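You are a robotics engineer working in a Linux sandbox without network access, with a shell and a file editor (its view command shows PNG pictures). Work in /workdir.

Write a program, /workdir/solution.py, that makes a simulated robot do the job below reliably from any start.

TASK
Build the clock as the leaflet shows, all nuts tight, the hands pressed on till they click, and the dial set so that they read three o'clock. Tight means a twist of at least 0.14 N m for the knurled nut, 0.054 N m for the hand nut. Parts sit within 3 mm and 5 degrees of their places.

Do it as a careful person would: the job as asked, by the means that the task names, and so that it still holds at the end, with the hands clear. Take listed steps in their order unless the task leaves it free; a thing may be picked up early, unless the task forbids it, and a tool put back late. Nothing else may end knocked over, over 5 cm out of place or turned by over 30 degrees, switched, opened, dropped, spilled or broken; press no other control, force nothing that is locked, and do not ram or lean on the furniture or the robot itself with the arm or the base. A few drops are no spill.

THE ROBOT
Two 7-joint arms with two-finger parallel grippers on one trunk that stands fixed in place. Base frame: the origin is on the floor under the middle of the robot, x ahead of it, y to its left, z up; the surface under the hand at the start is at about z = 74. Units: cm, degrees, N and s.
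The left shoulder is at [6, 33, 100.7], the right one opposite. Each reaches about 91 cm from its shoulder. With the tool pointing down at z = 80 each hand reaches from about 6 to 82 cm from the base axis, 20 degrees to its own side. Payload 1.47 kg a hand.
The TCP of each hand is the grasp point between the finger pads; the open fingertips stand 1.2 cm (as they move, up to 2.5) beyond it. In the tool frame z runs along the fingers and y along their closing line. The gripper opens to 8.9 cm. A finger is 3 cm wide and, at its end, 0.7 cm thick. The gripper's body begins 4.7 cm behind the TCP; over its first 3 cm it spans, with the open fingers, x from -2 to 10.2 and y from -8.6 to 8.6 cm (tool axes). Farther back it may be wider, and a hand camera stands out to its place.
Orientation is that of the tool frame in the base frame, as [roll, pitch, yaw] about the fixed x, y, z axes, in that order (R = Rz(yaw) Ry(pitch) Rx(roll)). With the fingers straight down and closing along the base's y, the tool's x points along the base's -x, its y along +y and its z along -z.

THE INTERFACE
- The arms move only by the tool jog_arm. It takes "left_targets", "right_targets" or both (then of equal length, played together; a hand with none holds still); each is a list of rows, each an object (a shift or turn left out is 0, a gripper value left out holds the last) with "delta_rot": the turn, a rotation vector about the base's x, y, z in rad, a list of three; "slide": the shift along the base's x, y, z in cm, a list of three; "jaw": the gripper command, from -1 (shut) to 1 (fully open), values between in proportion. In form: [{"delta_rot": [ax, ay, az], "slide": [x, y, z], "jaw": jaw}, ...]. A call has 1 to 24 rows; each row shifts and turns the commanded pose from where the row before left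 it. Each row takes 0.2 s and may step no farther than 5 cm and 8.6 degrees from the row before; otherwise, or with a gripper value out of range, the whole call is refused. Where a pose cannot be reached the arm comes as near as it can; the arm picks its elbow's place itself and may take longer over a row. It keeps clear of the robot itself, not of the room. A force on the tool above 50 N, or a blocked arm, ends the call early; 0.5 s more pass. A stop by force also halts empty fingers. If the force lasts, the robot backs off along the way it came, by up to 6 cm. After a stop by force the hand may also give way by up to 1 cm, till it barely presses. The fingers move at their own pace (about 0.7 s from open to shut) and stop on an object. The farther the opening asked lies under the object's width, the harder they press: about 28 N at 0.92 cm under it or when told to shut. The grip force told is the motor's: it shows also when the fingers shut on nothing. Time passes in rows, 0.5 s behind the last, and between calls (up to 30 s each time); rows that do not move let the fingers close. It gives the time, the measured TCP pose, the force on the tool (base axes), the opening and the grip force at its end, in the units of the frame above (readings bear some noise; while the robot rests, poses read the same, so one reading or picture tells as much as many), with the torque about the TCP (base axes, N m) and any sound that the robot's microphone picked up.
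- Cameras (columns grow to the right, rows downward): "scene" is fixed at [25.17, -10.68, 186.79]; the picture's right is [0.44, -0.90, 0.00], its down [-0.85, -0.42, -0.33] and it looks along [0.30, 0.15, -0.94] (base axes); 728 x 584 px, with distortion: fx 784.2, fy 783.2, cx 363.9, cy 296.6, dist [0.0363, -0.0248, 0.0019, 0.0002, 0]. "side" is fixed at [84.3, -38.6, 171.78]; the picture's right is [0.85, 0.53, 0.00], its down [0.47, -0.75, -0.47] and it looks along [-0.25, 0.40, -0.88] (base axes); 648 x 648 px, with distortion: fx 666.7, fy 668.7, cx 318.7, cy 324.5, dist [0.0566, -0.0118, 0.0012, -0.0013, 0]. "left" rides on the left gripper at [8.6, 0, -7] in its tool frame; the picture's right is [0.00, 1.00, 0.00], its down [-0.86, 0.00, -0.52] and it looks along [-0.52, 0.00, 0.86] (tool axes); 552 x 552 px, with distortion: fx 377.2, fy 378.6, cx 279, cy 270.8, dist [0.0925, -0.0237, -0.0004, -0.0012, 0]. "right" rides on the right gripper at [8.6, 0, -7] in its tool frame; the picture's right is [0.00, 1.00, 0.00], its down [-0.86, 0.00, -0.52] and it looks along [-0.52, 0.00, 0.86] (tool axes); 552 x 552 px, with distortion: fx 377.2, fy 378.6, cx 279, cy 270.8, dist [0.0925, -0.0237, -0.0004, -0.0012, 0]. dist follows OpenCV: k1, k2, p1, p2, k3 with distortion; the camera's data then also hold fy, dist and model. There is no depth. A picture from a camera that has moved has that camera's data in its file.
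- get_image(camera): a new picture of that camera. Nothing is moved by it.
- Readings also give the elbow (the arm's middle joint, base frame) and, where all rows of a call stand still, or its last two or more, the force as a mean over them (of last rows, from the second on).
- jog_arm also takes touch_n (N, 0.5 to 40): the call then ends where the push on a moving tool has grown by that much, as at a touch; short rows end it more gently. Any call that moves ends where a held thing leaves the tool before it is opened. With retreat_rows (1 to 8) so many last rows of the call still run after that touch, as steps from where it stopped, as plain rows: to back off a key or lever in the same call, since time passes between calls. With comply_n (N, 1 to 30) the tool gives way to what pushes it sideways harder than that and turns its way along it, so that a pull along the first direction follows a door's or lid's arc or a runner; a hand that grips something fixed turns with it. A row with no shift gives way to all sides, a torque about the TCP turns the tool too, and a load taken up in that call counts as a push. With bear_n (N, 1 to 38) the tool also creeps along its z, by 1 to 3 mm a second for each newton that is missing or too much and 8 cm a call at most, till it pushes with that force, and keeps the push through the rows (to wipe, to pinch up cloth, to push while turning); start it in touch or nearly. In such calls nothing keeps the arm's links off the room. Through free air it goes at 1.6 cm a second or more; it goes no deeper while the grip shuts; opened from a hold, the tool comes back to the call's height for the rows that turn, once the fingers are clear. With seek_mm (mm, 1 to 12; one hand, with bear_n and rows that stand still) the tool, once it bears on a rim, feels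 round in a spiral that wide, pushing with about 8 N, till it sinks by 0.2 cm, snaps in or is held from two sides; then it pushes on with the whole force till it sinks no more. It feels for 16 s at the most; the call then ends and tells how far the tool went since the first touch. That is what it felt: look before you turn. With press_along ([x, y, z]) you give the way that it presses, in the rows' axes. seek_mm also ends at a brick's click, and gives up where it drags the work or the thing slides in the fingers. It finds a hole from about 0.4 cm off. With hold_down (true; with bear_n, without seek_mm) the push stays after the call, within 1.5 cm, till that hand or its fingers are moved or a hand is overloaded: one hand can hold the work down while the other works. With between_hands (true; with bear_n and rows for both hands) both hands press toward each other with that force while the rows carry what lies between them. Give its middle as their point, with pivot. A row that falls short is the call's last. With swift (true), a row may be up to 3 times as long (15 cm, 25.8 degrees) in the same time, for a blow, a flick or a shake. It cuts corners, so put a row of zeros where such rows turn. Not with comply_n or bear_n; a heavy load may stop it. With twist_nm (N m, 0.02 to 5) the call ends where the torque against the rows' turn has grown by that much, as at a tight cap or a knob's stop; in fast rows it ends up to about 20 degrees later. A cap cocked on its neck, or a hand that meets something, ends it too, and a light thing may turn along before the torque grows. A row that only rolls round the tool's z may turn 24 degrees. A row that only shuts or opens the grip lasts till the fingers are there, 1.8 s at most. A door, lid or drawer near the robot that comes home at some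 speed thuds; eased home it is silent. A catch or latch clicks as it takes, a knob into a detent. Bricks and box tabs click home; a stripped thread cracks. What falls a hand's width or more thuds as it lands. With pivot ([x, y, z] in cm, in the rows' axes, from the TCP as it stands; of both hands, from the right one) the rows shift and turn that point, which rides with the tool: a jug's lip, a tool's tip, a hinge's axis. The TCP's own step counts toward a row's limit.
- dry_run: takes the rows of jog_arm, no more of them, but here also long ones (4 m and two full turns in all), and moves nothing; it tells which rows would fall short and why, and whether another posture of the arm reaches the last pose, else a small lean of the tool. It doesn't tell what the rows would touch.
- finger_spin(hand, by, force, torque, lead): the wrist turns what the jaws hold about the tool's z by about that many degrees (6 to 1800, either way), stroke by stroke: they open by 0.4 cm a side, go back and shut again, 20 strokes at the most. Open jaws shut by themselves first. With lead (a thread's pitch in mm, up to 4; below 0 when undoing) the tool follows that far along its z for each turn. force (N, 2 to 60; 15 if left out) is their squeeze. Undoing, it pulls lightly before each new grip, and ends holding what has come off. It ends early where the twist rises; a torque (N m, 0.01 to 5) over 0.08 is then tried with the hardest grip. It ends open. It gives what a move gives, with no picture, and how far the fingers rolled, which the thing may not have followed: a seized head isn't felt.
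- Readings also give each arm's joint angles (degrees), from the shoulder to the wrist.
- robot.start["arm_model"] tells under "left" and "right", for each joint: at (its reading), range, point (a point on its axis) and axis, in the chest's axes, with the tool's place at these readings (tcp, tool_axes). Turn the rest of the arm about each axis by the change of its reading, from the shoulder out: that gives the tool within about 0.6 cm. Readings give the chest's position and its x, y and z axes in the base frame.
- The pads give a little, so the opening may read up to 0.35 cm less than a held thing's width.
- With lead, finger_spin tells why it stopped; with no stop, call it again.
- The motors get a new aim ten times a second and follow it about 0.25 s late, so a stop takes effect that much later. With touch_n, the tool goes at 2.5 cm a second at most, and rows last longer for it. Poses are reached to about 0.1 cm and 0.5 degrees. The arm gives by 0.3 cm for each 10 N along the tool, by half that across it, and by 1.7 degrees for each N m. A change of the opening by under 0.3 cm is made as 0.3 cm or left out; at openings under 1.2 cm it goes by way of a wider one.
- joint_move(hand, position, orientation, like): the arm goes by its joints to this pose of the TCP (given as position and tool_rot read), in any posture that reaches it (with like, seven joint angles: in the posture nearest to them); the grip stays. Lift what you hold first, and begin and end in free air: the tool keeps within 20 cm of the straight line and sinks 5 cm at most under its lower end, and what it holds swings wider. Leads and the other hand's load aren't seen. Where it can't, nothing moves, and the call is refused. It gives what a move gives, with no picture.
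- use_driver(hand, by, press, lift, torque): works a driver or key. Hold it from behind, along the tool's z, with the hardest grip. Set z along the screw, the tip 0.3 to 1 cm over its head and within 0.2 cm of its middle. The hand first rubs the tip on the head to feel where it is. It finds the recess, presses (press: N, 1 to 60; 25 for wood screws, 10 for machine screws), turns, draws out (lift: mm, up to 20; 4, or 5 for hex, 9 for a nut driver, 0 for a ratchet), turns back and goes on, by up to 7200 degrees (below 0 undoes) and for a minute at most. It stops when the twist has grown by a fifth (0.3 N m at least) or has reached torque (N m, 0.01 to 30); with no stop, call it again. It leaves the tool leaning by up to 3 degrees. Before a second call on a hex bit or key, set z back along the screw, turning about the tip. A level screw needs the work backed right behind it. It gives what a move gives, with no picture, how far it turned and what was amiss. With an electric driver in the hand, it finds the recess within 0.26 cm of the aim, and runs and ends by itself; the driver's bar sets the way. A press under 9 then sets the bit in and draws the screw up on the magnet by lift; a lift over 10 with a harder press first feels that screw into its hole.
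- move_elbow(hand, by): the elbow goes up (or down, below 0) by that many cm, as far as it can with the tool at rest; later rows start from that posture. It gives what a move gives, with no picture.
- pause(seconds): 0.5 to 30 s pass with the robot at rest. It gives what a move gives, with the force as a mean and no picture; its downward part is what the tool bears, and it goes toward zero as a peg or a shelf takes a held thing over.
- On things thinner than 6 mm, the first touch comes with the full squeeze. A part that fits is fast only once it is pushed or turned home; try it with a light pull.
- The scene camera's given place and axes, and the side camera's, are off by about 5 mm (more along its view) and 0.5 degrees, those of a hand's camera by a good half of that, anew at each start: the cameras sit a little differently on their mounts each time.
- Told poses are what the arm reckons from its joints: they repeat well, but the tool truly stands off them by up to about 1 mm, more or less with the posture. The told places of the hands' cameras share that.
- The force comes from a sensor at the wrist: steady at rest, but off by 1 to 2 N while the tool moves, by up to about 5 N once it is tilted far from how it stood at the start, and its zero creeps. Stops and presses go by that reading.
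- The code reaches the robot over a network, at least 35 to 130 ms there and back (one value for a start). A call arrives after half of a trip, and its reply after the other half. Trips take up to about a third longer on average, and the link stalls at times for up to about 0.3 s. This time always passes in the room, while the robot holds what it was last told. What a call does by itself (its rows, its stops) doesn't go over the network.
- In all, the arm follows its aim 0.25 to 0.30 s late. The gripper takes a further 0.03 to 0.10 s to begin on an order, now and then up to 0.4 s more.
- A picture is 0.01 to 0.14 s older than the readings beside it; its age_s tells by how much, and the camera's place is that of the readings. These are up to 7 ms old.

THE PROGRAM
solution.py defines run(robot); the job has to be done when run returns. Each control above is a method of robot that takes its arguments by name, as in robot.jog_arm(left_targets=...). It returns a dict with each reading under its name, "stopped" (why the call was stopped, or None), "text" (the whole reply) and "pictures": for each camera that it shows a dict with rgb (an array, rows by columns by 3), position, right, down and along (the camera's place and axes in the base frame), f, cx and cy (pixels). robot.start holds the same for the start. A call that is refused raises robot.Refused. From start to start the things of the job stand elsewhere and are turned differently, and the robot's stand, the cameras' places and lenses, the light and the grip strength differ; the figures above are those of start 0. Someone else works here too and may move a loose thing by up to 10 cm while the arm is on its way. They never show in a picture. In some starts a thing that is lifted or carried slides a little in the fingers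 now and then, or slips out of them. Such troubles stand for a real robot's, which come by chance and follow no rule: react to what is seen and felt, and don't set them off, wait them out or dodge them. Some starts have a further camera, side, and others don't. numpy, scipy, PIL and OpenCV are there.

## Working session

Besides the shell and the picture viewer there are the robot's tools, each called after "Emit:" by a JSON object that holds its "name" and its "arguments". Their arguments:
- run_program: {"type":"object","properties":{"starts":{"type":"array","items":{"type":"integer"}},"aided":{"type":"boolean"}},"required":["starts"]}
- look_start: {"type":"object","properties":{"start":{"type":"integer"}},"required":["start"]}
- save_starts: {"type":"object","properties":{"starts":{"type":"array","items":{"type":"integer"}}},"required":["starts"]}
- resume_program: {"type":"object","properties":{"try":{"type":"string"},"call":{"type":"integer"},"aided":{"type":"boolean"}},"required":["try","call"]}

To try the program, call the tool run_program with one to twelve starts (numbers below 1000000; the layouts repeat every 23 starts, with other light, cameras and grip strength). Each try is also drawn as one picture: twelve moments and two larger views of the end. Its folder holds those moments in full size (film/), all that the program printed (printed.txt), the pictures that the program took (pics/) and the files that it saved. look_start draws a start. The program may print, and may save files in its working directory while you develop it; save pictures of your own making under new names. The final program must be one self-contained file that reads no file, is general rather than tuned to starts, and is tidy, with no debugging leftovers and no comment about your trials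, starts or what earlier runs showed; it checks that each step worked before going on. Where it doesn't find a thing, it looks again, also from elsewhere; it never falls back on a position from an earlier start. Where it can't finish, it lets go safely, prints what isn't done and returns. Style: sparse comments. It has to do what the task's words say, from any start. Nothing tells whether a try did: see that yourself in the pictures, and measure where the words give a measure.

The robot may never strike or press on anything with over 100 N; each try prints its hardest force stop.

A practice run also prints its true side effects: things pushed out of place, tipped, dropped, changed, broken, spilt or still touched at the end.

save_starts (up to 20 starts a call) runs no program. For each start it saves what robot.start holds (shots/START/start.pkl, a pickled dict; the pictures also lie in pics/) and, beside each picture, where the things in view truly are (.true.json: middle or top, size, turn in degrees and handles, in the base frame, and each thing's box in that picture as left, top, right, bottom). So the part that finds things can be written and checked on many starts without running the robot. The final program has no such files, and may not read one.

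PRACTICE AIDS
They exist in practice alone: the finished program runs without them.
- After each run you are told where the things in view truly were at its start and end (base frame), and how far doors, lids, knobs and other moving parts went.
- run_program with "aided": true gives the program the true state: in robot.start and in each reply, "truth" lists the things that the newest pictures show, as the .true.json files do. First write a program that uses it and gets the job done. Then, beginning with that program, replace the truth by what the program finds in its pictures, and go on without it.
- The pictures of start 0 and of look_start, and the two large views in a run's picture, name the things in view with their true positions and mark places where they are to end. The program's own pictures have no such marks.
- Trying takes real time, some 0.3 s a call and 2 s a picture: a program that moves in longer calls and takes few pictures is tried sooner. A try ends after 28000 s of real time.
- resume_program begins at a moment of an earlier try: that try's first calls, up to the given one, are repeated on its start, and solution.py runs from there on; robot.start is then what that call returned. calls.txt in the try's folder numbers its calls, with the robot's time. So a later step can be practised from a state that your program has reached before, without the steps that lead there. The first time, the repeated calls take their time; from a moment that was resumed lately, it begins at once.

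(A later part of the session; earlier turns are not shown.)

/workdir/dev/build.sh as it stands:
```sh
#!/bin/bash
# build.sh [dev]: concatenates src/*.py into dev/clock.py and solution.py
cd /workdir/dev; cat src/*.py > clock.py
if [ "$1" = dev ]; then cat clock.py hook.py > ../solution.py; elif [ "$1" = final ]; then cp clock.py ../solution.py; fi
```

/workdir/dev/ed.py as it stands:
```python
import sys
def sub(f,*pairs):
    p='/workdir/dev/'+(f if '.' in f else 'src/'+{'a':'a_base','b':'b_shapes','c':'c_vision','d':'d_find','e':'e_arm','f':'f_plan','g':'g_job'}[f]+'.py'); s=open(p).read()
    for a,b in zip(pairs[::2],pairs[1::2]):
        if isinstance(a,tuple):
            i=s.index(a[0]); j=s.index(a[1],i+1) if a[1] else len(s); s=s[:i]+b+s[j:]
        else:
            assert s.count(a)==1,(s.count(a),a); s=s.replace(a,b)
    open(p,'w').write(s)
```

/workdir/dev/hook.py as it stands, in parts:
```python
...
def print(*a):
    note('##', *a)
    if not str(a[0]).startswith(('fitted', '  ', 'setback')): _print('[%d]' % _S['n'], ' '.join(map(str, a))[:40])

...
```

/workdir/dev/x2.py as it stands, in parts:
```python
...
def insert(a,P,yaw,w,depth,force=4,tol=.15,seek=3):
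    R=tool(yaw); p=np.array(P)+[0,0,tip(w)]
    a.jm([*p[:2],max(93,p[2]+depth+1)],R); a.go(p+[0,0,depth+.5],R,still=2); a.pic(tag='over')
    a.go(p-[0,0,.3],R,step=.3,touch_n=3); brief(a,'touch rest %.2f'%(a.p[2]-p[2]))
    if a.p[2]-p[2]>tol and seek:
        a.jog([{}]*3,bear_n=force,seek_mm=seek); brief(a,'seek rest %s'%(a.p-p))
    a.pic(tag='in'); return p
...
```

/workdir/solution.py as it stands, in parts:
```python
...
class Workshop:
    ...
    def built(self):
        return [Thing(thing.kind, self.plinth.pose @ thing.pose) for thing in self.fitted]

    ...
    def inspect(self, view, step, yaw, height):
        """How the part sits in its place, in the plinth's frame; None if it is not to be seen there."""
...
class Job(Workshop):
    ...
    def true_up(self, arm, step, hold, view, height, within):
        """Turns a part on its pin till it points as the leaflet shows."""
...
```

Emit:
{"name": "run_program", "arguments": {"starts": [185,187,188,189,191,195,197,198,199,201,202,205], "aided": true}}

```text
start 185: the program ran to its end; ended at 1055 s after 622 calls; force stops 0; side effects: none; picture: runs/029_start185/film.png
truly, at the start (base frame, cm): clock plinth middle [62.6, 3.5, 79.7], turned -90.0 degrees; spring barrel middle [64.7, 53.2, 76.1], turned -164.0 degrees; centre wheel middle [48.7, 11.7, 76.1], turned 92.0 degrees; copper wheel middle [76.8, 35.7, 76.1], turned -27.0 degrees; escape wheel middle [76.2, 12.9, 76.1], turned -38.0 degrees; clock anchor middle [50.4, -11.9, 76.1], turned 93.0 degrees; front plate middle [52.5, -42.1, 74.8], turned 143.0 degrees; chapter ring middle [68.5, -29.6, 75.5], turned -109.0 degrees; clock bell middle [44.2, 38.4, 75.4], turned -144.0 degrees; knurled nut middle [48.3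, -3.5, 74.6], turned 8.0 degrees; knurled nut middle [78.3, -41.4, 74.6], turned 34.0 degrees; hour hand middle [76.3, 22.0, 74.5], turned -157.0 degrees; minute hand middle [46.3, 39.1, 74.5], turned -115.0 degrees; hand nut middle [75.8, -0.7, 74.5], turned 96.0 degrees; knurled nut middle [54.8, -38.1, 74.6], turned 64.0 degrees; wheel board middle [61.1, 31.0, 75.2], turned -90.0 degrees
truly, at the end (base frame, cm): clock plinth middle [62.4, 3.4, 79.7], turned -89.0 degrees; spring barrel middle [60.9, 7.0, 78.6], turned 117.0 degrees; centre wheel middle [60.9, 3.4, 78.6], turned -166.0 degrees; copper wheel middle [58.9, 1.2, 78.6], turned 54.0 degrees; escape wheel middle [60.1, -1.3, 78.6], turned -87.0 degrees; clock anchor middle [62.6, -1.2, 78.6], turned -90.0 degrees; front plate middle [60.9, 3.5, 81.6], turned 91.0 degrees; chapter ring middle [60.9, 3.5, 82.1], turned -89.0 degrees; clock bell middle [66.8, 12.4, 79.5], turned 137.0 degrees; knurled nut middle [61.0, -4.4, 82.4], turned -117.0 degrees; knurled nut middle [66.8, 12.3, 81.6], turned 43.0 degrees; hour hand middle [60.9, 1.9, 83.0], turned -89.0 degrees; minute hand middle [63.3, 3.5, 84.0], turned -89.0 degrees; hand nut middle [60.9, 3.4, 85.6], turned 154.0 degrees; knurled nut middle [60.8, 11.2, 82.4], turned -21.0 degrees; wheel board middle [61.1, 31.0, 75.2], turned -90.0 degrees
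truly, parts that move: casket lid turns from 0 (shut) to 100 (open) degrees: -0 at the start, -0 to -0 on the way, -0 at the end
[622] the clock is built
calls 622 pics 169 sim 1054s cpu 144s mem 327MB

start 187: the program ran to its end; ended at 1031 s after 604 calls; force stops 0; side effects: none; picture: runs/029_start187/film.png
truly, at the start (base frame, cm): clock plinth middle [62.1, -2.7, 79.7], turned -90.0 degrees; spring barrel middle [72.6, 42.7, 76.1], turned -170.0 degrees; centre wheel middle [73.7, 2.9, 76.1], turned 92.0 degrees; copper wheel middle [64.9, 45.7, 76.1], turned -84.0 degrees; escape wheel middle [80.1, 36.8, 76.1], turned -137.0 degrees; clock anchor middle [63.8, 32.7, 77.1], turned 100.0 degrees; front plate middle [70.1, -38.3, 75.7], turned -8.0 degrees; chapter ring middle [69.1, -27.1, 75.5], turned -84.0 degrees; clock bell middle [45.5, 19.8, 74.9], turned -69.0 degrees; knurled nut middle [74.7, 18.0, 74.6], turned 81.0 degrees; hour hand middle [73.8, 28.4, 74.5], turned -17.0 degrees; minute hand middle [78.3, 23.9, 74.5], turned 88.0 degrees; hand nut middle [45.4, 1.5, 74.5], turned 169.0 degrees; knurled nut middle [45.7, -33.3, 74.6], turned 83.0 degrees; wheel board middle [61.1, 26.0, 75.2], turned -90.0 degrees; plate rest middle [55.9, -30.3, 74.7], turned -70.0 degrees
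truly, at the end (base frame, cm): clock plinth middle [61.9, -2.7, 79.7], turned -90.0 degrees; spring barrel middle [60.4, 0.8, 78.6], turned 112.0 degrees; centre wheel middle [60.4, -2.7, 78.6], turned 12.0 degrees; copper wheel middle [58.4, -4.9, 78.6], turned -126.0 degrees; escape wheel middle [59.5, -7.4, 78.6], turned 143.0 degrees; clock anchor middle [62.0, -7.4, 78.6], turned -90.0 degrees; front plate middle [60.5, -2.6, 81.6], turned 90.0 degrees; chapter ring middle [60.5, -2.7, 82.1], turned -91.0 degrees; clock bell middle [66.5, 6.2, 79.5], turned -60.0 degrees; knurled nut middle [60.4, 5.1, 82.4], turned -23.0 degrees; knurled nut middle [66.4, 6.1, 81.6], turned 34.0 degrees; hour hand middle [60.4, -4.2, 83.0], turned -89.0 degrees; minute hand middle [62.8, -2.6, 84.0], turned -89.0 degrees; hand nut middle [60.4, -2.6, 85.6], turned -169.0 degrees; knurled nut middle [60.4, -10.5, 82.4], turned 167.0 degrees; plate rest middle [55.9, -30.3, 74.7], turned -70.0 degrees
truly, parts that move: casket lid turns from 0 (shut) to 100 (open) degrees: -0 at the start, -0 to -0 on the way, -0 at the end
[604] the clock is built
calls 604 pics 156 sim 1032s cpu 111s mem 318MB

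start 188: the program ran to its end; ended at 848 s after 495 calls; force stops 0; side effects: none; picture: runs/029_start188/film.png
truly, at the start (base frame, cm): clock plinth middle [63.7, -2.5, 79.7], turned -95.0 degrees; spring barrel middle [54.0, 39.4, 76.6], turned 108.0 degrees; centre wheel middle [74.7, 18.3, 76.1], turned -175.0 degrees; copper wheel middle [47.6, 0.4, 76.1], turned -84.0 degrees; escape wheel middle [74.9, 32.4, 76.1], turned -9.0 degrees; clock anchor middle [62.0, 16.2, 77.1], turned -121.0 degrees; front plate middle [67.2, -50.9, 74.8], turned 73.0 degrees; chapter ring middle [68.3, -26.5, 75.5], turned -113.0 degrees; clock bell middle [50.3, 9.5, 74.9], turned 22.0 degrees; knurled nut middle [65.3, 48.0, 74.6], turned 176.0 degrees; knurled nut middle [52.1, -15.2, 74.6], turned -124.0 degrees; hour hand middle [80.5, 28.2, 74.5], turned -121.0 degrees; minute hand middle [36.3, 10.9, 74.5], turned 154.0 degrees; hand nut middle [77.2, -15.6, 74.5], turned -103.0 degrees; knurled nut middle [63.7, -43.7, 74.6], turned -143.0 degrees; plate rest middle [55.1, -28.5, 74.7], turned -90.0 degrees
truly, at the end (base frame, cm): clock plinth middle [63.7, -2.5, 79.7], turned -95.0 degrees; spring barrel middle [62.5, 1.1, 78.6], turned -59.0 degrees; centre wheel middle [62.2, -2.4, 78.6], turned -100.0 degrees; copper wheel middle [60.0, -4.4, 78.6], turned 7.0 degrees; escape wheel middle [60.9, -7.0, 78.6], turned 82.0 degrees; front plate middle [62.2, -2.3, 81.6], turned 85.0 degrees; chapter ring middle [62.2, -2.2, 82.1], turned -95.0 degrees; clock bell middle [68.9, 5.9, 79.5], turned -68.0 degrees; knurled nut middle [62.8, 5.4, 82.4], turned 70.0 degrees; knurled nut middle [68.9, 5.9, 81.6], turned -157.0 degrees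; hour hand middle [62.0, -3.9, 83.0], turned -94.0 degrees; minute hand middle [64.6, -2.6, 84.0], turned -95.0 degrees; hand nut middle [62.2, -2.4, 85.6], turned -129.0 degrees; knurled nut middle [61.5, -10.1, 82.4], turned -57.0 degrees; plate rest middle [55.1, -28.5, 74.7], turned -90.0 degrees; wheel board middle [60.2, 26.6, 75.2], turned -92.0 degrees
truly, parts that move: casket lid turns from 0 (shut) to 100 (open) degrees: -0 at the start, -0 to -0 on the way, -0 at the end
[495] the clock is built
calls 495 pics 123 sim 848s cpu 68s mem 331MB

start 189: the program ran to its end; ended at 806 s after 468 calls; force stops 0; side effects: none; picture: runs/029_start189/film.png
truly, at the start (base frame, cm): clock plinth middle [62.6, 8.5, 79.7], turned -90.0 degrees; spring barrel middle [68.2, 50.9, 76.1], turned 61.0 degrees; centre wheel middle [91.4, 36.0, 76.1], turned -140.0 degrees; copper wheel middle [53.9, 43.0, 77.1], turned -130.0 degrees; escape wheel middle [72.1, 30.9, 76.1], turned 31.0 degrees; clock anchor middle [47.2, 12.4, 76.1], turned -23.0 degrees; front plate middle [68.3, -37.1, 74.8], turned -39.0 degrees; chapter ring middle [71.2, -19.1, 75.5], turned -98.0 degrees; clock bell middle [76.1, 42.3, 74.9], turned 166.0 degrees; knurled nut middle [71.9, 36.5, 74.6], turned -24.0 degrees; knurled nut middle [62.2, -9.2, 74.6], turned 149.0 degrees; hour hand middle [79.5, 34.7, 74.5], turned 125.0 degrees; minute hand middle [78.5, 15.5, 74.5], turned -94.0 degrees; hand nut middle [75.2, 25.6, 74.5], turned -125.0 degrees; knurled nut middle [45.2, 0.6, 74.6], turned 62.0 degrees; wheel board middle [58.6, 34.4, 75.2], turned -98.0 degrees
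truly, at the end (base frame, cm): clock plinth middle [62.2, 8.6, 79.7], turned -90.0 degrees; spring barrel middle [60.8, 12.1, 78.6], turned -20.0 degrees; centre wheel middle [60.7, 8.6, 78.6], turned 89.0 degrees; copper wheel middle [58.7, 6.4, 78.6], turned -89.0 degrees; clock anchor middle [62.2, 3.9, 78.6], turned -92.0 degrees; front plate middle [60.8, 8.6, 81.6], turned -90.0 degrees; chapter ring middle [60.8, 8.6, 82.1], turned -90.0 degrees; clock bell middle [66.8, 17.3, 79.5], turned 146.0 degrees; knurled nut middle [60.7, 0.8, 82.4], turned 40.0 degrees; knurled nut middle [66.7, 17.4, 81.6], turned 167.0 degrees; hour hand middle [60.7, 7.0, 83.0], turned -89.0 degrees; minute hand middle [63.1, 8.6, 84.0], turned -91.0 degrees; hand nut middle [60.7, 8.6, 85.6], turned -114.0 degrees; knurled nut middle [60.8, 16.4, 82.4], turned 24.0 degrees; wheel board middle [58.6, 34.4, 75.2], turned -98.0 degrees; plate rest middle [55.1, -18.5, 74.7], turned -90.0 degrees
truly, parts that move: casket lid turns from 0 (shut) to 100 (open) degrees: -0 at the start, -0 to -0 on the way, -0 at the end
[468] the clock is built
calls 468 pics 110 sim 806s cpu 54s mem 310MB

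start 191: the program ran to its end; ended at 896 s after 527 calls; force stops 0; side effects: none; picture: runs/029_start191/film.png
truly, at the start (base frame, cm): clock plinth middle [65.1, -11.1, 79.7], turned -63.0 degrees; spring barrel middle [61.5, 15.2, 77.1], turned 0.0 degrees; centre wheel middle [78.0, 19.0, 76.1], turned 174.0 degrees; copper wheel middle [56.0, 33.4, 76.1], turned 136.0 degrees; escape wheel middle [65.1, 29.3, 76.1], turned 123.0 degrees; clock anchor middle [75.6, 28.7, 76.1], turned 176.0 degrees; front plate middle [45.7, -35.2, 75.6], turned -15.0 degrees; chapter ring middle [68.6, -40.0, 75.5], turned -104.0 degrees; clock bell middle [47.6, 1.9, 74.9], turned 0.0 degrees; knurled nut middle [90.3, 18.1, 74.6], turned -101.0 degrees; knurled nut middle [50.0, -22.4, 74.6], turned -30.0 degrees; hour hand middle [77.2, 34.4, 74.5], turned 137.0 degrees; minute hand middle [37.1, 14.2, 74.5], turned 3.0 degrees; hand nut middle [76.9, -28.5, 74.5], turned -116.0 degrees; knurled nut middle [84.5, -40.4, 74.6], turned 2.0 degrees; wheel board middle [61.1, 16.0, 75.2], turned -90.0 degrees
truly, at the end (base frame, cm): clock plinth middle [65.1, -11.1, 79.7], turned -63.0 degrees; spring barrel middle [62.1, -8.7, 78.6], turned -23.0 degrees; centre wheel middle [63.7, -11.8, 78.6], turned 104.0 degrees; copper wheel middle [63.0, -14.7, 78.6], turned -148.0 degrees; escape wheel middle [65.1, -16.4, 78.6], turned 59.0 degrees; clock anchor middle [67.3, -15.3, 78.6], turned -63.0 degrees; front plate middle [63.8, -11.8, 81.6], turned 117.0 degrees; chapter ring middle [63.7, -11.7, 82.1], turned -63.0 degrees; clock bell middle [65.2, -1.2, 79.5], turned -64.0 degrees; knurled nut middle [65.1, -1.2, 81.6], turned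 144.0 degrees; knurled nut middle [67.2, -18.7, 82.4], turned 56.0 degrees; hour hand middle [64.4, -13.2, 83.0], turned -63.0 degrees; minute hand middle [65.9, -10.7, 84.0], turned -64.0 degrees; hand nut middle [63.7, -11.8, 85.6], turned -90.0 degrees; knurled nut middle [60.2, -4.8, 82.4], turned -128.0 degrees; plate rest middle [53.3, -38.1, 74.7], turned -76.0 degrees
truly, parts that move: casket lid turns from 0 (shut) to 100 (open) degrees: -0 at the start, -0 to -0 on the way, -0 at the end
[527] the clock is built
calls 527 pics 120 sim 896s cpu 61s mem 313MB

start 195: the program ran to its end; ended at 968 s after 574 calls; force stops 0; side effects: none; picture: runs/029_start195/film.png
truly, at the start (base frame, cm): clock plinth middle [63.8, -4.0, 79.7], turned 178.0 degrees; spring barrel middle [40.1, 4.6, 76.1], turned 163.0 degrees; centre wheel middle [76.9, 45.4, 76.1], turned -71.0 degrees; copper wheel middle [62.8, 11.6, 75.7], turned -157.0 degrees; escape wheel middle [61.5, 19.7, 77.1], turned -176.0 degrees; clock anchor middle [77.6, 10.4, 76.1], turned -103.0 degrees; front plate middle [61.3, -37.2, 75.7], turned 46.0 degrees; chapter ring middle [73.5, -23.8, 75.5], turned -86.0 degrees; clock bell middle [89.9, 31.8, 74.9], turned -61.0 degrees; knurled nut middle [52.1, 7.9, 74.6], turned -48.0 degrees; knurled nut middle [45.8, -7.3, 74.6], turned -104.0 degrees; hour hand middle [78.5, 30.7, 74.5], turned -165.0 degrees; minute hand middle [40.9, 14.7, 74.5], turned 146.0 degrees; hand nut middle [56.7, -15.1, 74.5], turned 172.0 degrees; knurled nut middle [62.1, -42.7, 74.6], turned -156.0 degrees; plate rest middle [60.2, -26.5, 74.7], turned -72.0 degrees
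truly, at the end (base frame, cm): clock plinth middle [60.8, -4.9, 79.7], turned -177.0 degrees; spring barrel middle [64.2, -3.2, 78.6], turned 126.0 degrees; centre wheel middle [60.7, -3.4, 78.6], turned -110.0 degrees; copper wheel middle [58.4, -1.5, 78.6], turned 156.0 degrees; escape wheel middle [56.0, -2.7, 78.6], turned -123.0 degrees; clock anchor middle [56.1, -5.2, 78.6], turned -178.0 degrees; front plate middle [60.7, -3.4, 81.6], turned 3.0 degrees; chapter ring middle [60.7, -3.4, 82.1], turned -177.0 degrees; clock bell middle [69.9, -9.0, 79.5], turned -57.0 degrees; knurled nut middle [68.5, -3.0, 82.4], turned 46.0 degrees; knurled nut middle [69.8, -9.0, 81.6], turned -160.0 degrees; hour hand middle [59.2, -3.5, 83.0], turned -179.0 degrees; minute hand middle [60.9, -5.8, 84.0], turned -174.0 degrees; hand nut middle [60.7, -3.4, 85.6], turned 178.0 degrees; knurled nut middle [52.9, -3.8, 82.4], turned -155.0 degrees; plate rest middle [60.2, -26.5, 74.7], turned -72.0 degrees
truly, parts that move: casket lid turns from 0 (shut) to 100 (open) degrees: -0 at the start, -0 to -0 on the way, -0 at the end
[574] the clock is built
calls 574 pics 140 sim 968s cpu 99s mem 325MB

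start 197: the program ran to its end; ended at 829 s after 480 calls; force stops 0; side effects: none; picture: runs/029_start197/film.png
truly, at the start (base frame, cm): clock plinth middle [62.2, -9.2, 79.7], turned -14.0 degrees; spring barrel middle [34.8, 27.8, 76.8], turned -91.0 degrees; centre wheel middle [63.1, 46.4, 76.1], turned 170.0 degrees; copper wheel middle [70.9, 10.0, 75.6], turned 139.0 degrees; escape wheel middle [53.1, 7.0, 76.1], turned -154.0 degrees; clock anchor middle [39.4, 9.2, 74.9], turned -18.0 degrees; front plate middle [58.0, -44.8, 75.4], turned -160.0 degrees; chapter ring middle [66.9, -29.3, 75.5], turned -91.0 degrees; clock bell middle [66.4, 21.1, 74.9], turned 93.0 degrees; knurled nut middle [71.6, 6.7, 74.6], turned 53.0 degrees; knurled nut middle [35.3, -24.7, 74.6], turned 23.0 degrees; hour hand middle [55.6, 41.9, 74.5], turned 99.0 degrees; minute hand middle [61.3, 27.0, 74.5], turned 6.0 degrees; hand nut middle [57.1, -32.3, 74.5], turned 163.0 degrees; knurled nut middle [60.9, -47.3, 74.7], turned -167.0 degrees; wheel board middle [45.6, 25.0, 75.2], turned -69.0 degrees
truly, at the end (base frame, cm): clock plinth middle [62.2, -9.2, 79.7], turned -14.0 degrees; spring barrel middle [58.4, -9.9, 78.6], turned 85.0 degrees; centre wheel middle [61.8, -10.7, 78.6], turned 105.0 degrees; copper wheel middle [63.5, -13.1, 78.6], turned -53.0 degrees; escape wheel middle [66.2, -12.7, 78.6], turned -177.0 degrees; clock anchor middle [66.8, -10.3, 78.6], turned -14.0 degrees; front plate middle [61.8, -10.7, 81.6], turned -13.0 degrees; chapter ring middle [61.8, -10.7, 82.1], turned -14.0 degrees; clock bell middle [54.7, -2.9, 79.5], turned 30.0 degrees; knurled nut middle [54.3, -8.9, 82.4], turned 100.0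 degrees; knurled nut middle [69.4, -12.5, 82.4], turned 137.0 degrees; hour hand middle [63.3, -11.1, 83.0], turned -14.0 degrees; minute hand middle [62.4, -8.4, 84.0], turned -14.0 degrees; hand nut middle [61.8, -10.7, 85.6], turned -171.0 degrees; knurled nut middle [54.7, -2.8, 81.6], turned 131.0 degrees; wheel board middle [45.6, 25.0, 75.2], turned -69.0 degrees
truly, parts that move: casket lid turns from 0 (shut) to 100 (open) degrees: -0 at the start, -0 to -0 on the way, -0 at the end
[480] the clock is built
calls 480 pics 122 sim 828s cpu 113s mem 328MB

start 198: the program ran to its end; ended at 966 s after 543 calls; force stops 0; side effects: none; picture: runs/029_start198/film.png
truly, at the start (base frame, cm): clock plinth middle [55.8, -0.9, 79.7], turned -107.0 degrees; spring barrel middle [83.5, 30.2, 76.1], turned 16.0 degrees; centre wheel middle [69.3, 18.0, 76.1], turned -161.0 degrees; copper wheel middle [29.3, 11.5, 76.1], turned -178.0 degrees; escape wheel middle [40.2, 8.2, 76.1], turned 110.0 degrees; clock anchor middle [76.7, 31.5, 75.1], turned -164.0 degrees; front plate middle [38.1, -35.3, 75.7], turned 170.0 degrees; chapter ring middle [62.7, -30.0, 75.5], turned -103.0 degrees; clock bell middle [69.7, 41.5, 74.9], turned 129.0 degrees; knurled nut middle [71.0, 29.3, 74.6], turned -123.0 degrees; knurled nut middle [68.5, -19.4, 74.6], turned -164.0 degrees; hour hand middle [70.6, 11.8, 74.5], turned -82.0 degrees; minute hand middle [75.2, 33.9, 74.5], turned 101.0 degrees; hand nut middle [71.1, -4.9, 74.5], turned 105.0 degrees; knurled nut middle [43.1, -42.5, 74.6], turned -45.0 degrees; plate rest middle [47.1, -28.7, 74.7], turned -113.0 degrees
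truly, at the end (base frame, cm): clock plinth middle [55.5, -1.1, 79.7], turned -108.0 degrees; spring barrel middle [55.1, 2.7, 78.6], turned 31.0 degrees; centre wheel middle [54.1, -0.7, 78.6], turned -60.0 degrees; copper wheel middle [51.5, -2.2, 78.6], turned 176.0 degrees; escape wheel middle [51.8, -4.9, 78.6], turned 172.0 degrees; clock anchor middle [54.1, -5.6, 78.6], turned -108.0 degrees; front plate middle [54.1, -0.6, 81.6], turned -107.0 degrees; chapter ring middle [54.1, -0.5, 82.1], turned -107.0 degrees; clock bell middle [62.5, 5.9, 79.5], turned 92.0 degrees; knurled nut middle [56.4, 6.8, 82.4], turned 99.0 degrees; knurled nut middle [51.7, -8.1, 82.4], turned -122.0 degrees; hour hand middle [53.6, -2.1, 83.0], turned -108.0 degrees; minute hand middle [56.3, -1.5, 84.0], turned -109.0 degrees; hand nut middle [54.1, -0.7, 85.6], turned 67.0 degrees; knurled nut middle [62.4, 5.9, 81.6], turned -62.0 degrees; plate rest middle [47.1, -28.7, 74.7], turned -113.0 degrees
truly, parts that move: casket lid turns from 0 (shut) to 100 (open) degrees: -0 at the start, -0 to -0 on the way, -0 at the end
[543] the clock is built
calls 543 pics 137 sim 966s cpu 120s mem 323MB

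start 199: the program ran to its end; ended at 781 s after 465 calls; force stops 0; side effects: none; picture: runs/029_start199/film.png
truly, at the start (base frame, cm): clock plinth middle [52.5, -16.3, 79.7], turned 1.0 degrees; spring barrel middle [78.4, 21.0, 76.1], turned -148.0 degrees; centre wheel middle [44.2, 12.6, 77.1], turned -92.0 degrees; copper wheel middle [75.8, -3.1, 76.1], turned -141.0 degrees; escape wheel middle [74.3, -17.5, 76.1], turned -33.0 degrees; clock anchor middle [57.0, -3.3, 76.1], turned -175.0 degrees; front plate middle [60.4, -52.0, 75.5], turned 176.0 degrees; chapter ring middle [68.0, -39.8, 75.5], turned -110.0 degrees; clock bell middle [54.9, 27.1, 75.9], turned 63.0 degrees; knurled nut middle [68.7, -13.8, 74.6], turned 79.0 degrees; knurled nut middle [62.6, -55.0, 74.7], turned -12.0 degrees; hour hand middle [49.2, -3.8, 74.5], turned -16.0 degrees; minute hand middle [69.5, -7.7, 74.5], turned 177.0 degrees; hand nut middle [78.1, 6.6, 74.5], turned -31.0 degrees; knurled nut middle [58.4, -28.4, 74.6], turned 54.0 degrees; wheel board middle [51.5, 18.2, 75.2], turned -104.0 degrees
truly, at the end (base frame, cm): clock plinth middle [52.5, -16.3, 79.7], turned 1.0 degrees; spring barrel middle [49.1, -17.9, 78.6], turned -128.0 degrees; centre wheel middle [52.5, -17.8, 78.6], turned -79.0 degrees; copper wheel middle [54.8, -19.7, 78.6], turned -94.0 degrees; escape wheel middle [57.2, -18.6, 78.6], turned 7.0 degrees; clock anchor middle [57.2, -16.1, 78.6], turned 0.0 degrees; front plate middle [52.5, -17.8, 81.6], turned -179.0 degrees; chapter ring middle [52.6, -17.8, 82.1], turned 1.0 degrees; clock bell middle [43.6, -12.0, 79.5], turned 34.0 degrees; knurled nut middle [60.3, -17.6, 82.4], turned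 164.0 degrees; knurled nut middle [43.6, -12.0, 81.6], turned -63.0 degrees; hour hand middle [54.1, -17.7, 83.0], turned 2.0 degrees; minute hand middle [52.4, -15.4, 84.0], turned 2.0 degrees; hand nut middle [52.5, -17.8, 85.6], turned 71.0 degrees; knurled nut middle [44.7, -17.9, 82.4], turned 148.0 degrees; plate rest middle [55.1, -38.5, 74.7], turned -90.0 degrees
truly, parts that move: casket lid turns from 0 (shut) to 100 (open) degrees: -0 at the start, -0 to -0 on the way, -0 at the end
[465] the clock is built
calls 465 pics 117 sim 781s cpu 70s mem 316MB

start 201: the program ran to its end; ended at 806 s after 490 calls; force stops 0; side effects: none; picture: runs/029_start201/film.png
truly, at the start (base frame, cm): clock plinth middle [61.4, -8.5, 79.7], turned -64.0 degrees; spring barrel middle [81.8, 23.3, 76.1], turned 94.0 degrees; centre wheel middle [34.0, 14.5, 76.1], turned -24.0 degrees; copper wheel middle [69.6, 13.2, 76.1], turned -86.0 degrees; escape wheel middle [41.5, 2.0, 76.1], turned 26.0 degrees; clock anchor middle [79.4, 37.0, 76.1], turned -145.0 degrees; front plate middle [45.7, -36.9, 76.1], turned -98.0 degrees; chapter ring middle [64.8, -30.8, 75.5], turned -95.0 degrees; clock bell middle [60.4, 20.3, 75.9], turned 45.0 degrees; knurled nut middle [72.7, 21.2, 74.6], turned 149.0 degrees; knurled nut middle [56.4, -46.1, 74.6], turned 63.0 degrees; hour hand middle [42.4, 13.2, 74.5], turned 73.0 degrees; minute hand middle [47.0, 40.6, 74.5], turned 36.0 degrees; hand nut middle [42.0, -14.7, 74.5], turned 163.0 degrees; knurled nut middle [72.8, -45.5, 74.6], turned 84.0 degrees; wheel board middle [56.8, 22.8, 75.2], turned -88.0 degrees
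truly, at the end (base frame, cm): clock plinth middle [61.3, -8.5, 79.7], turned -65.0 degrees; spring barrel middle [58.5, -6.0, 78.6], turned 46.0 degrees; centre wheel middle [60.0, -9.2, 78.6], turned 10.0 degrees; copper wheel middle [59.1, -12.0, 78.6], turned 36.0 degrees; escape wheel middle [61.1, -13.9, 78.6], turned -49.0 degrees; clock anchor middle [63.4, -12.8, 78.6], turned -66.0 degrees; front plate middle [60.0, -9.1, 81.6], turned -65.0 degrees; chapter ring middle [60.0, -9.1, 82.1], turned -65.0 degrees; clock bell middle [61.8, 1.3, 79.5], turned -10.0 degrees; knurled nut middle [56.7, -2.1, 82.4], turned 104.0 degrees; knurled nut middle [61.7, 1.3, 81.6], turned 88.0 degrees; hour hand middle [60.6, -10.6, 83.0], turned -65.0 degrees; minute hand middle [62.2, -8.2, 84.0], turned -66.0 degrees; hand nut middle [60.0, -9.1, 85.6], turned -163.0 degrees; knurled nut middle [63.2, -16.3, 82.4], turned -163.0 degrees; plate rest middle [45.3, -32.9, 74.7], turned -79.0 degrees
truly, parts that move: casket lid turns from 0 (shut) to 100 (open) degrees: -0 at the start, -0 to -0 on the way, -0 at the end
[490] the clock is built
calls 490 pics 122 sim 806s cpu 63s mem 325MB

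start 202: the program ran to its end; ended at 845 s after 485 calls; force stops 0; side effects: none; picture: runs/029_start202/film.png
truly, at the start (base frame, cm): clock plinth middle [37.1, -4.1, 79.7], turned -55.0 degrees; spring barrel middle [69.6, 19.8, 76.1], turned 137.0 degrees; centre wheel middle [78.0, 31.3, 76.1], turned -133.0 degrees; copper wheel middle [68.4, 32.0, 76.1], turned -149.0 degrees; escape wheel middle [60.0, -2.4, 76.1], turned 8.0 degrees; clock anchor middle [41.9, 27.7, 76.1], turned 174.0 degrees; front plate middle [42.2, -31.8, 76.0], turned -34.0 degrees; chapter ring middle [65.0, -30.7, 75.5], turned -94.0 degrees; clock bell middle [52.2, 32.1, 76.0], turned 26.0 degrees; knurled nut middle [71.2, -7.2, 74.6], turned 50.0 degrees; knurled nut middle [78.6, -22.0, 74.6], turned 164.0 degrees; hour hand middle [62.9, 40.0, 74.5], turned 71.0 degrees; minute hand middle [41.9, 34.7, 74.5], turned 48.0 degrees; hand nut middle [70.0, -17.6, 74.5], turned -112.0 degrees; knurled nut middle [41.2, -32.7, 74.7], turned -42.0 degrees; plate rest middle [49.4, -28.3, 74.7], turned -88.0 degrees
truly, at the end (base frame, cm): clock plinth middle [36.7, -4.3, 79.7], turned -56.0 degrees; spring barrel middle [33.4, -2.3, 78.6], turned 121.0 degrees; centre wheel middle [35.4, -5.2, 78.6], turned 150.0 degrees; copper wheel middle [35.0, -8.1, 78.6], turned 147.0 degrees; escape wheel middle [37.3, -9.6, 78.6], turned 25.0 degrees; clock anchor middle [39.4, -8.1, 78.6], turned -57.0 degrees; front plate middle [35.5, -5.1, 81.6], turned -56.0 degrees; chapter ring middle [35.5, -5.1, 82.1], turned -56.0 degrees; clock bell middle [35.5, 5.5, 79.5], turned -90.0 degrees; knurled nut middle [39.8, -11.6, 82.4], turned 107.0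 degrees; knurled nut middle [31.0, 1.3, 82.4], turned 119.0 degrees; hour hand middle [36.3, -6.5, 83.0], turned -56.0 degrees; minute hand middle [37.4, -3.9, 84.0], turned -58.0 degrees; hand nut middle [35.4, -5.2, 85.6], turned -81.0 degrees; knurled nut middle [35.4, 5.5, 81.6], turned -24.0 degrees; plate rest middle [49.4, -28.3, 74.7], turned -88.0 degrees
truly, parts that move: casket lid turns from 0 (shut) to 100 (open) degrees: -0 at the start, -0 to -0 on the way, -0 at the end
[485] the clock is built
calls 485 pics 118 sim 845s cpu 66s mem 296MB

start 205: the program ran to its end; ended at 817 s after 489 calls; force stops 0; side effects: none; picture: runs/029_start205/film.png
truly, at the start (base frame, cm): clock plinth middle [54.1, -8.9, 79.7], turned 13.0 degrees; spring barrel middle [84.7, 9.5, 76.1], turned -88.0 degrees; centre wheel middle [80.4, 2.4, 76.1], turned -178.0 degrees; copper wheel middle [72.9, -15.7, 76.1], turned -44.0 degrees; escape wheel middle [69.5, 24.5, 77.1], turned -15.0 degrees; clock anchor middle [51.1, 8.3, 76.1], turned -65.0 degrees; front plate middle [47.3, -52.1, 75.8], turned -94.0 degrees; chapter ring middle [63.8, -35.3, 75.5], turned -102.0 degrees; clock bell middle [60.5, 26.7, 75.6], turned 97.0 degrees; knurled nut middle [34.1, -4.5, 74.6], turned 144.0 degrees; knurled nut middle [73.8, -53.6, 74.6], turned -64.0 degrees; hour hand middle [42.5, 13.3, 74.5], turned -22.0 degrees; minute hand middle [80.8, 32.6, 74.5], turned -68.0 degrees; hand nut middle [50.9, -21.6, 74.5], turned -25.0 degrees; plate rest middle [50.5, -38.4, 74.7], turned -97.0 degrees; ring rest middle [63.8, -35.3, 74.7], turned -88.0 degrees
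truly, at the end (base frame, cm): clock plinth middle [54.0, -8.8, 79.7], turned 14.0 degrees; spring barrel middle [50.9, -11.1, 78.6], turned 85.0 degrees; centre wheel middle [54.3, -10.3, 78.6], turned -114.0 degrees; copper wheel middle [57.0, -11.7, 78.6], turned -54.0 degrees; escape wheel middle [59.1, -10.0, 78.6], turned -131.0 degrees; clock anchor middle [58.5, -7.6, 78.6], turned 13.0 degrees; front plate middle [54.3, -10.3, 81.6], turned 14.0 degrees; chapter ring middle [54.3, -10.2, 82.1], turned 13.0 degrees; clock bell middle [44.3, -6.5, 79.5], turned -39.0 degrees; knurled nut middle [61.9, -8.4, 82.4], turned 42.0 degrees; knurled nut middle [46.7, -12.1, 82.4], turned -31.0 degrees; hour hand middle [55.8, -9.9, 83.0], turned 14.0 degrees; minute hand middle [53.7, -7.9, 84.0], turned 14.0 degrees; hand nut middle [54.3, -10.3, 85.6], turned -17.0 degrees; knurled nut middle [44.3, -6.5, 81.6], turned 128.0 degrees; plate rest middle [50.5, -38.4, 74.7], turned -97.0 degrees
truly, parts that move: casket lid turns from 0 (shut) to 100 (open) degrees: -0 at the start, -0 to -0 on the way, -0 at the end
[489] the clock is built
calls 489 pics 121 sim 817s cpu 68s mem 321MB
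```

```bash
cd /workdir/dev; python3 sb.py '029_*' 1 2>&1 | cut -c1-230; awk '/=== hour/{f=1} f' ../runs/029_start195/trace.txt | grep -E '^(inspect|press|is_fast|===|##|track_plinth)' | cut -c1-170
```

```text
029_start185
029_start187
029_start188
029_start189
029_start191
029_start195
029_start197
029_start198
029_start199
029_start201
029_start202
029_start205
13 0
=== hour hand (call 431, 742s, cpu 91)
track_plinth(0.2s): s0.49 plinth at [60.67 -5.   74.04] y-177 t0 | err [-0.13 -0.1   0.09] y-0.1 true tilt 0 foot 74.0
inspect(0.0s): s0.63 dz 0.03 yaw -1.6 hour hand at [60.54 -3.62 82.77] y-179 t0 | err [-0.11 -0.16  0.17] y0.3 true tilt 0 foot 82.6
press(0.0s): True
inspect(0.0s): s0.64 dz 0.09 yaw -1.9 hour hand at [60.59 -3.61 82.63] y-179 t0 | err [-0.16 -0.14  0.13] y-0.0 true tilt 0 foot 82.5
## fitted the hour hand
=== minute hand (call 489, 842s, cpu 94)
track_plinth(0.2s): s0.56 plinth at [60.64 -5.03 74.1 ] y-177 t0 | err [-0.16 -0.13  0.15] y-0.2 true tilt 0 foot 74.0
inspect(0.1s): s0.65 dz -0.01 yaw 1.7 minute hand at [60.66 -3.64 83.78] y-176 t0 | err [-0.07 -0.18  0.08] y-0.5 true tilt 0 foot 83.7
press(0.0s): True
inspect(0.1s): s0.66 dz 0.03 yaw 2.8 minute hand at [60.61 -3.58 83.62] y-174 t0 | err [-0.07 -0.11  0.12] y-0.3 true tilt 0 foot 83.5
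inspect(0.1s): s0.65 dz 0.05 yaw 2.8 minute hand at [60.64 -3.58 83.64] y-174 t0 | err [-0.04 -0.11  0.14] y-0.3 true tilt 0 foot 83.5
inspect(0.1s): s0.65 dz 0.05 yaw 2.7 minute hand at [60.61 -3.56 83.65] y-174 t0 | err [-0.07 -0.1   0.15] y-0.4 true tilt 0 foot 83.5
## fitted the minute hand
=== hand nut (call 544, 922s, cpu 97)
track_plinth(0.2s): s0.55 plinth at [60.67 -5.03 74.07] y-177 t0 | err [-0.13 -0.13  0.12] y-0.2 true tilt 0 foot 74.0
inspect(0.0s): s0.52 dz 0.24 yaw 180.0 hand nut at [60.59 -3.33 84.85] y3 t0 | err [-0.11  0.07 -0.21] y0.0 true tilt 0 foot 85.1
## fitted the hand nut
## the clock is built
```

```bash
cd /workdir/dev; cat ../runs/029_*/trace.txt | grep '^## setback' | sed 's/knurled nut\|centre wheel\|copper wheel\|escape wheel\|barrel\|anchor\|bell\|hand nut\|hour hand\|minute hand\|front plate\|chapter ring/X/' | sort | uniq -c | sort -rn; cat > w13.py <<'EOF'
import glob,re,numpy as np
R=[]
for f in sorted(glob.glob('/workdir/runs/02[4-9]_*/trace.txt')+glob.glob('/workdir/runs/03*/trace.txt')):
    seq=[];
    for l in open(f):
        if l.startswith('==='): seq=[]
        if m:=re.match(r'inspect.*yaw (\S+) (hour|minute|anchor).* y(\S+) true',l): seq.append((float(m[1]),float(m[3]),m[2]))
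        if l.startswith('press'): seq.append('P')
        if l.startswith('## fitted') and 'P' in seq:
            i=seq.index('P')
            if i and len(seq)>i+1 and seq[i+1]!='P': R.append((f.split('/')[3],seq[i-1][2],i,seq[i-1][0],seq[i+1][0],seq[-1][0],seq[-1][1],len(seq)-i-1))
for k in ('hour','minute'):
    A=np.array([r[2:] for r in R if r[1]==k]); print(k,len(A),'n pre',np.bincount(A[:,0].astype(int)),'pre sd %.2f'%A[:,1].std(),'change sd %.2f max %.1f'%((A[:,2]-A[:,1]).std(),np.abs(A[:,2]-A[:,1]).max()),'final max %.1f'%np.abs(A[:,3]).max(),'meas err sd %.2f'%A[:,4].std(), 'true-ish max %.1f'%np.abs(A[:,3]-A[:,4]).max())
print([r for r in R if r[-1]>1 or abs(r[5])>2.2])
EOF
python3 w13.py
```

```text
      8 ## setback: the X is not where it was seen
      4 ## setback: the X slipped out of the fingers
      1 ## setback: no X is to be seen
hour 44 n pre [ 0 42  2] pre sd 0.66 change sd 0.40 max 1.1 final max 1.9 meas err sd 0.36 true-ish max 1.9
minute 44 n pre [ 0 38  5  1] pre sd 0.77 change sd 0.40 max 1.3 final max 2.7 meas err sd 0.34 true-ish max 3.1
[('029_start195', 'minute', 1, 1.7, 2.8, 2.7, -0.4, 3)]
```

```bash
cd /workdir/dev; cat > /tmp/e.py <<'EOF'
import sys; sys.path.insert(0,'/workdir/dev')
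from ed import sub
sub('g','''        for _ in range(8):
            if (seen := self.inspect(view, step, 0, height)) is None:''','''        for allowed in np.linspace(within, within + 1.4, 8):
            if (seen := self.inspect(view, step, 0, height)) is None:''',
'if abs(error) < within:','if abs(error) < allowed:',
'self.true_up(arm, step, hold, view, step.rest, 1.8)','self.true_up(arm, step, hold, view, step.rest, 1.4)')
EOF
python3 /tmp/e.py; ./build.sh final; mkdir -p old/v030; cp src/*.py old/v030/; cp ../solution.py old/final_030.py; python3 -m pyflakes ../solution.py; grep -n "open(\|pickle\|import" ../solution.py | head -20; tail -5 ../solution.py
```

```text
5:from copy import copy
6:from dataclasses import dataclass, replace
7:from functools import cached_property
8:from itertools import islice
10:import cv2
11:import numpy as np
12:from scipy.optimize import linear_sum_assignment
13:from scipy.spatial import ConvexHull, cKDTree
14:from scipy.spatial.transform import Rotation
        print("not done: " + ", ".join(step.kind for step in self.todo) if self.todo else "the clock is built")


def run(robot):
    Job(robot).build()
python3.13: No module named pyflakes
```

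```bash
cd /workdir/dev; cat > /tmp/e.py <<'EOF'
import sys; sys.path.insert(0,'/workdir/dev')
from ed import sub
sub('g','''            except Setback as setback:
                print(f"setback: {setback}")
                setbacks += 1''','''            except (Setback, ValueError) as setback:    # the latter: a fit that had nothing in sight
                print(f"setback: {setback}")
                setbacks += 1''',
'''                return
            except Setback as setback:''','''                return
            except (Setback, ValueError) as setback:''')
EOF
python3 /tmp/e.py; ./build.sh final; cp src/*.py old/v030/; cp ../solution.py old/final_030.py; python3 -c "import sys; sys.path.insert(0,'/workdir'); import solution; print('ok')"; rm -rf /workdir/__pycache__; awk 'length>130' ../solution.py | wc -l
```

```text
ok
1
```

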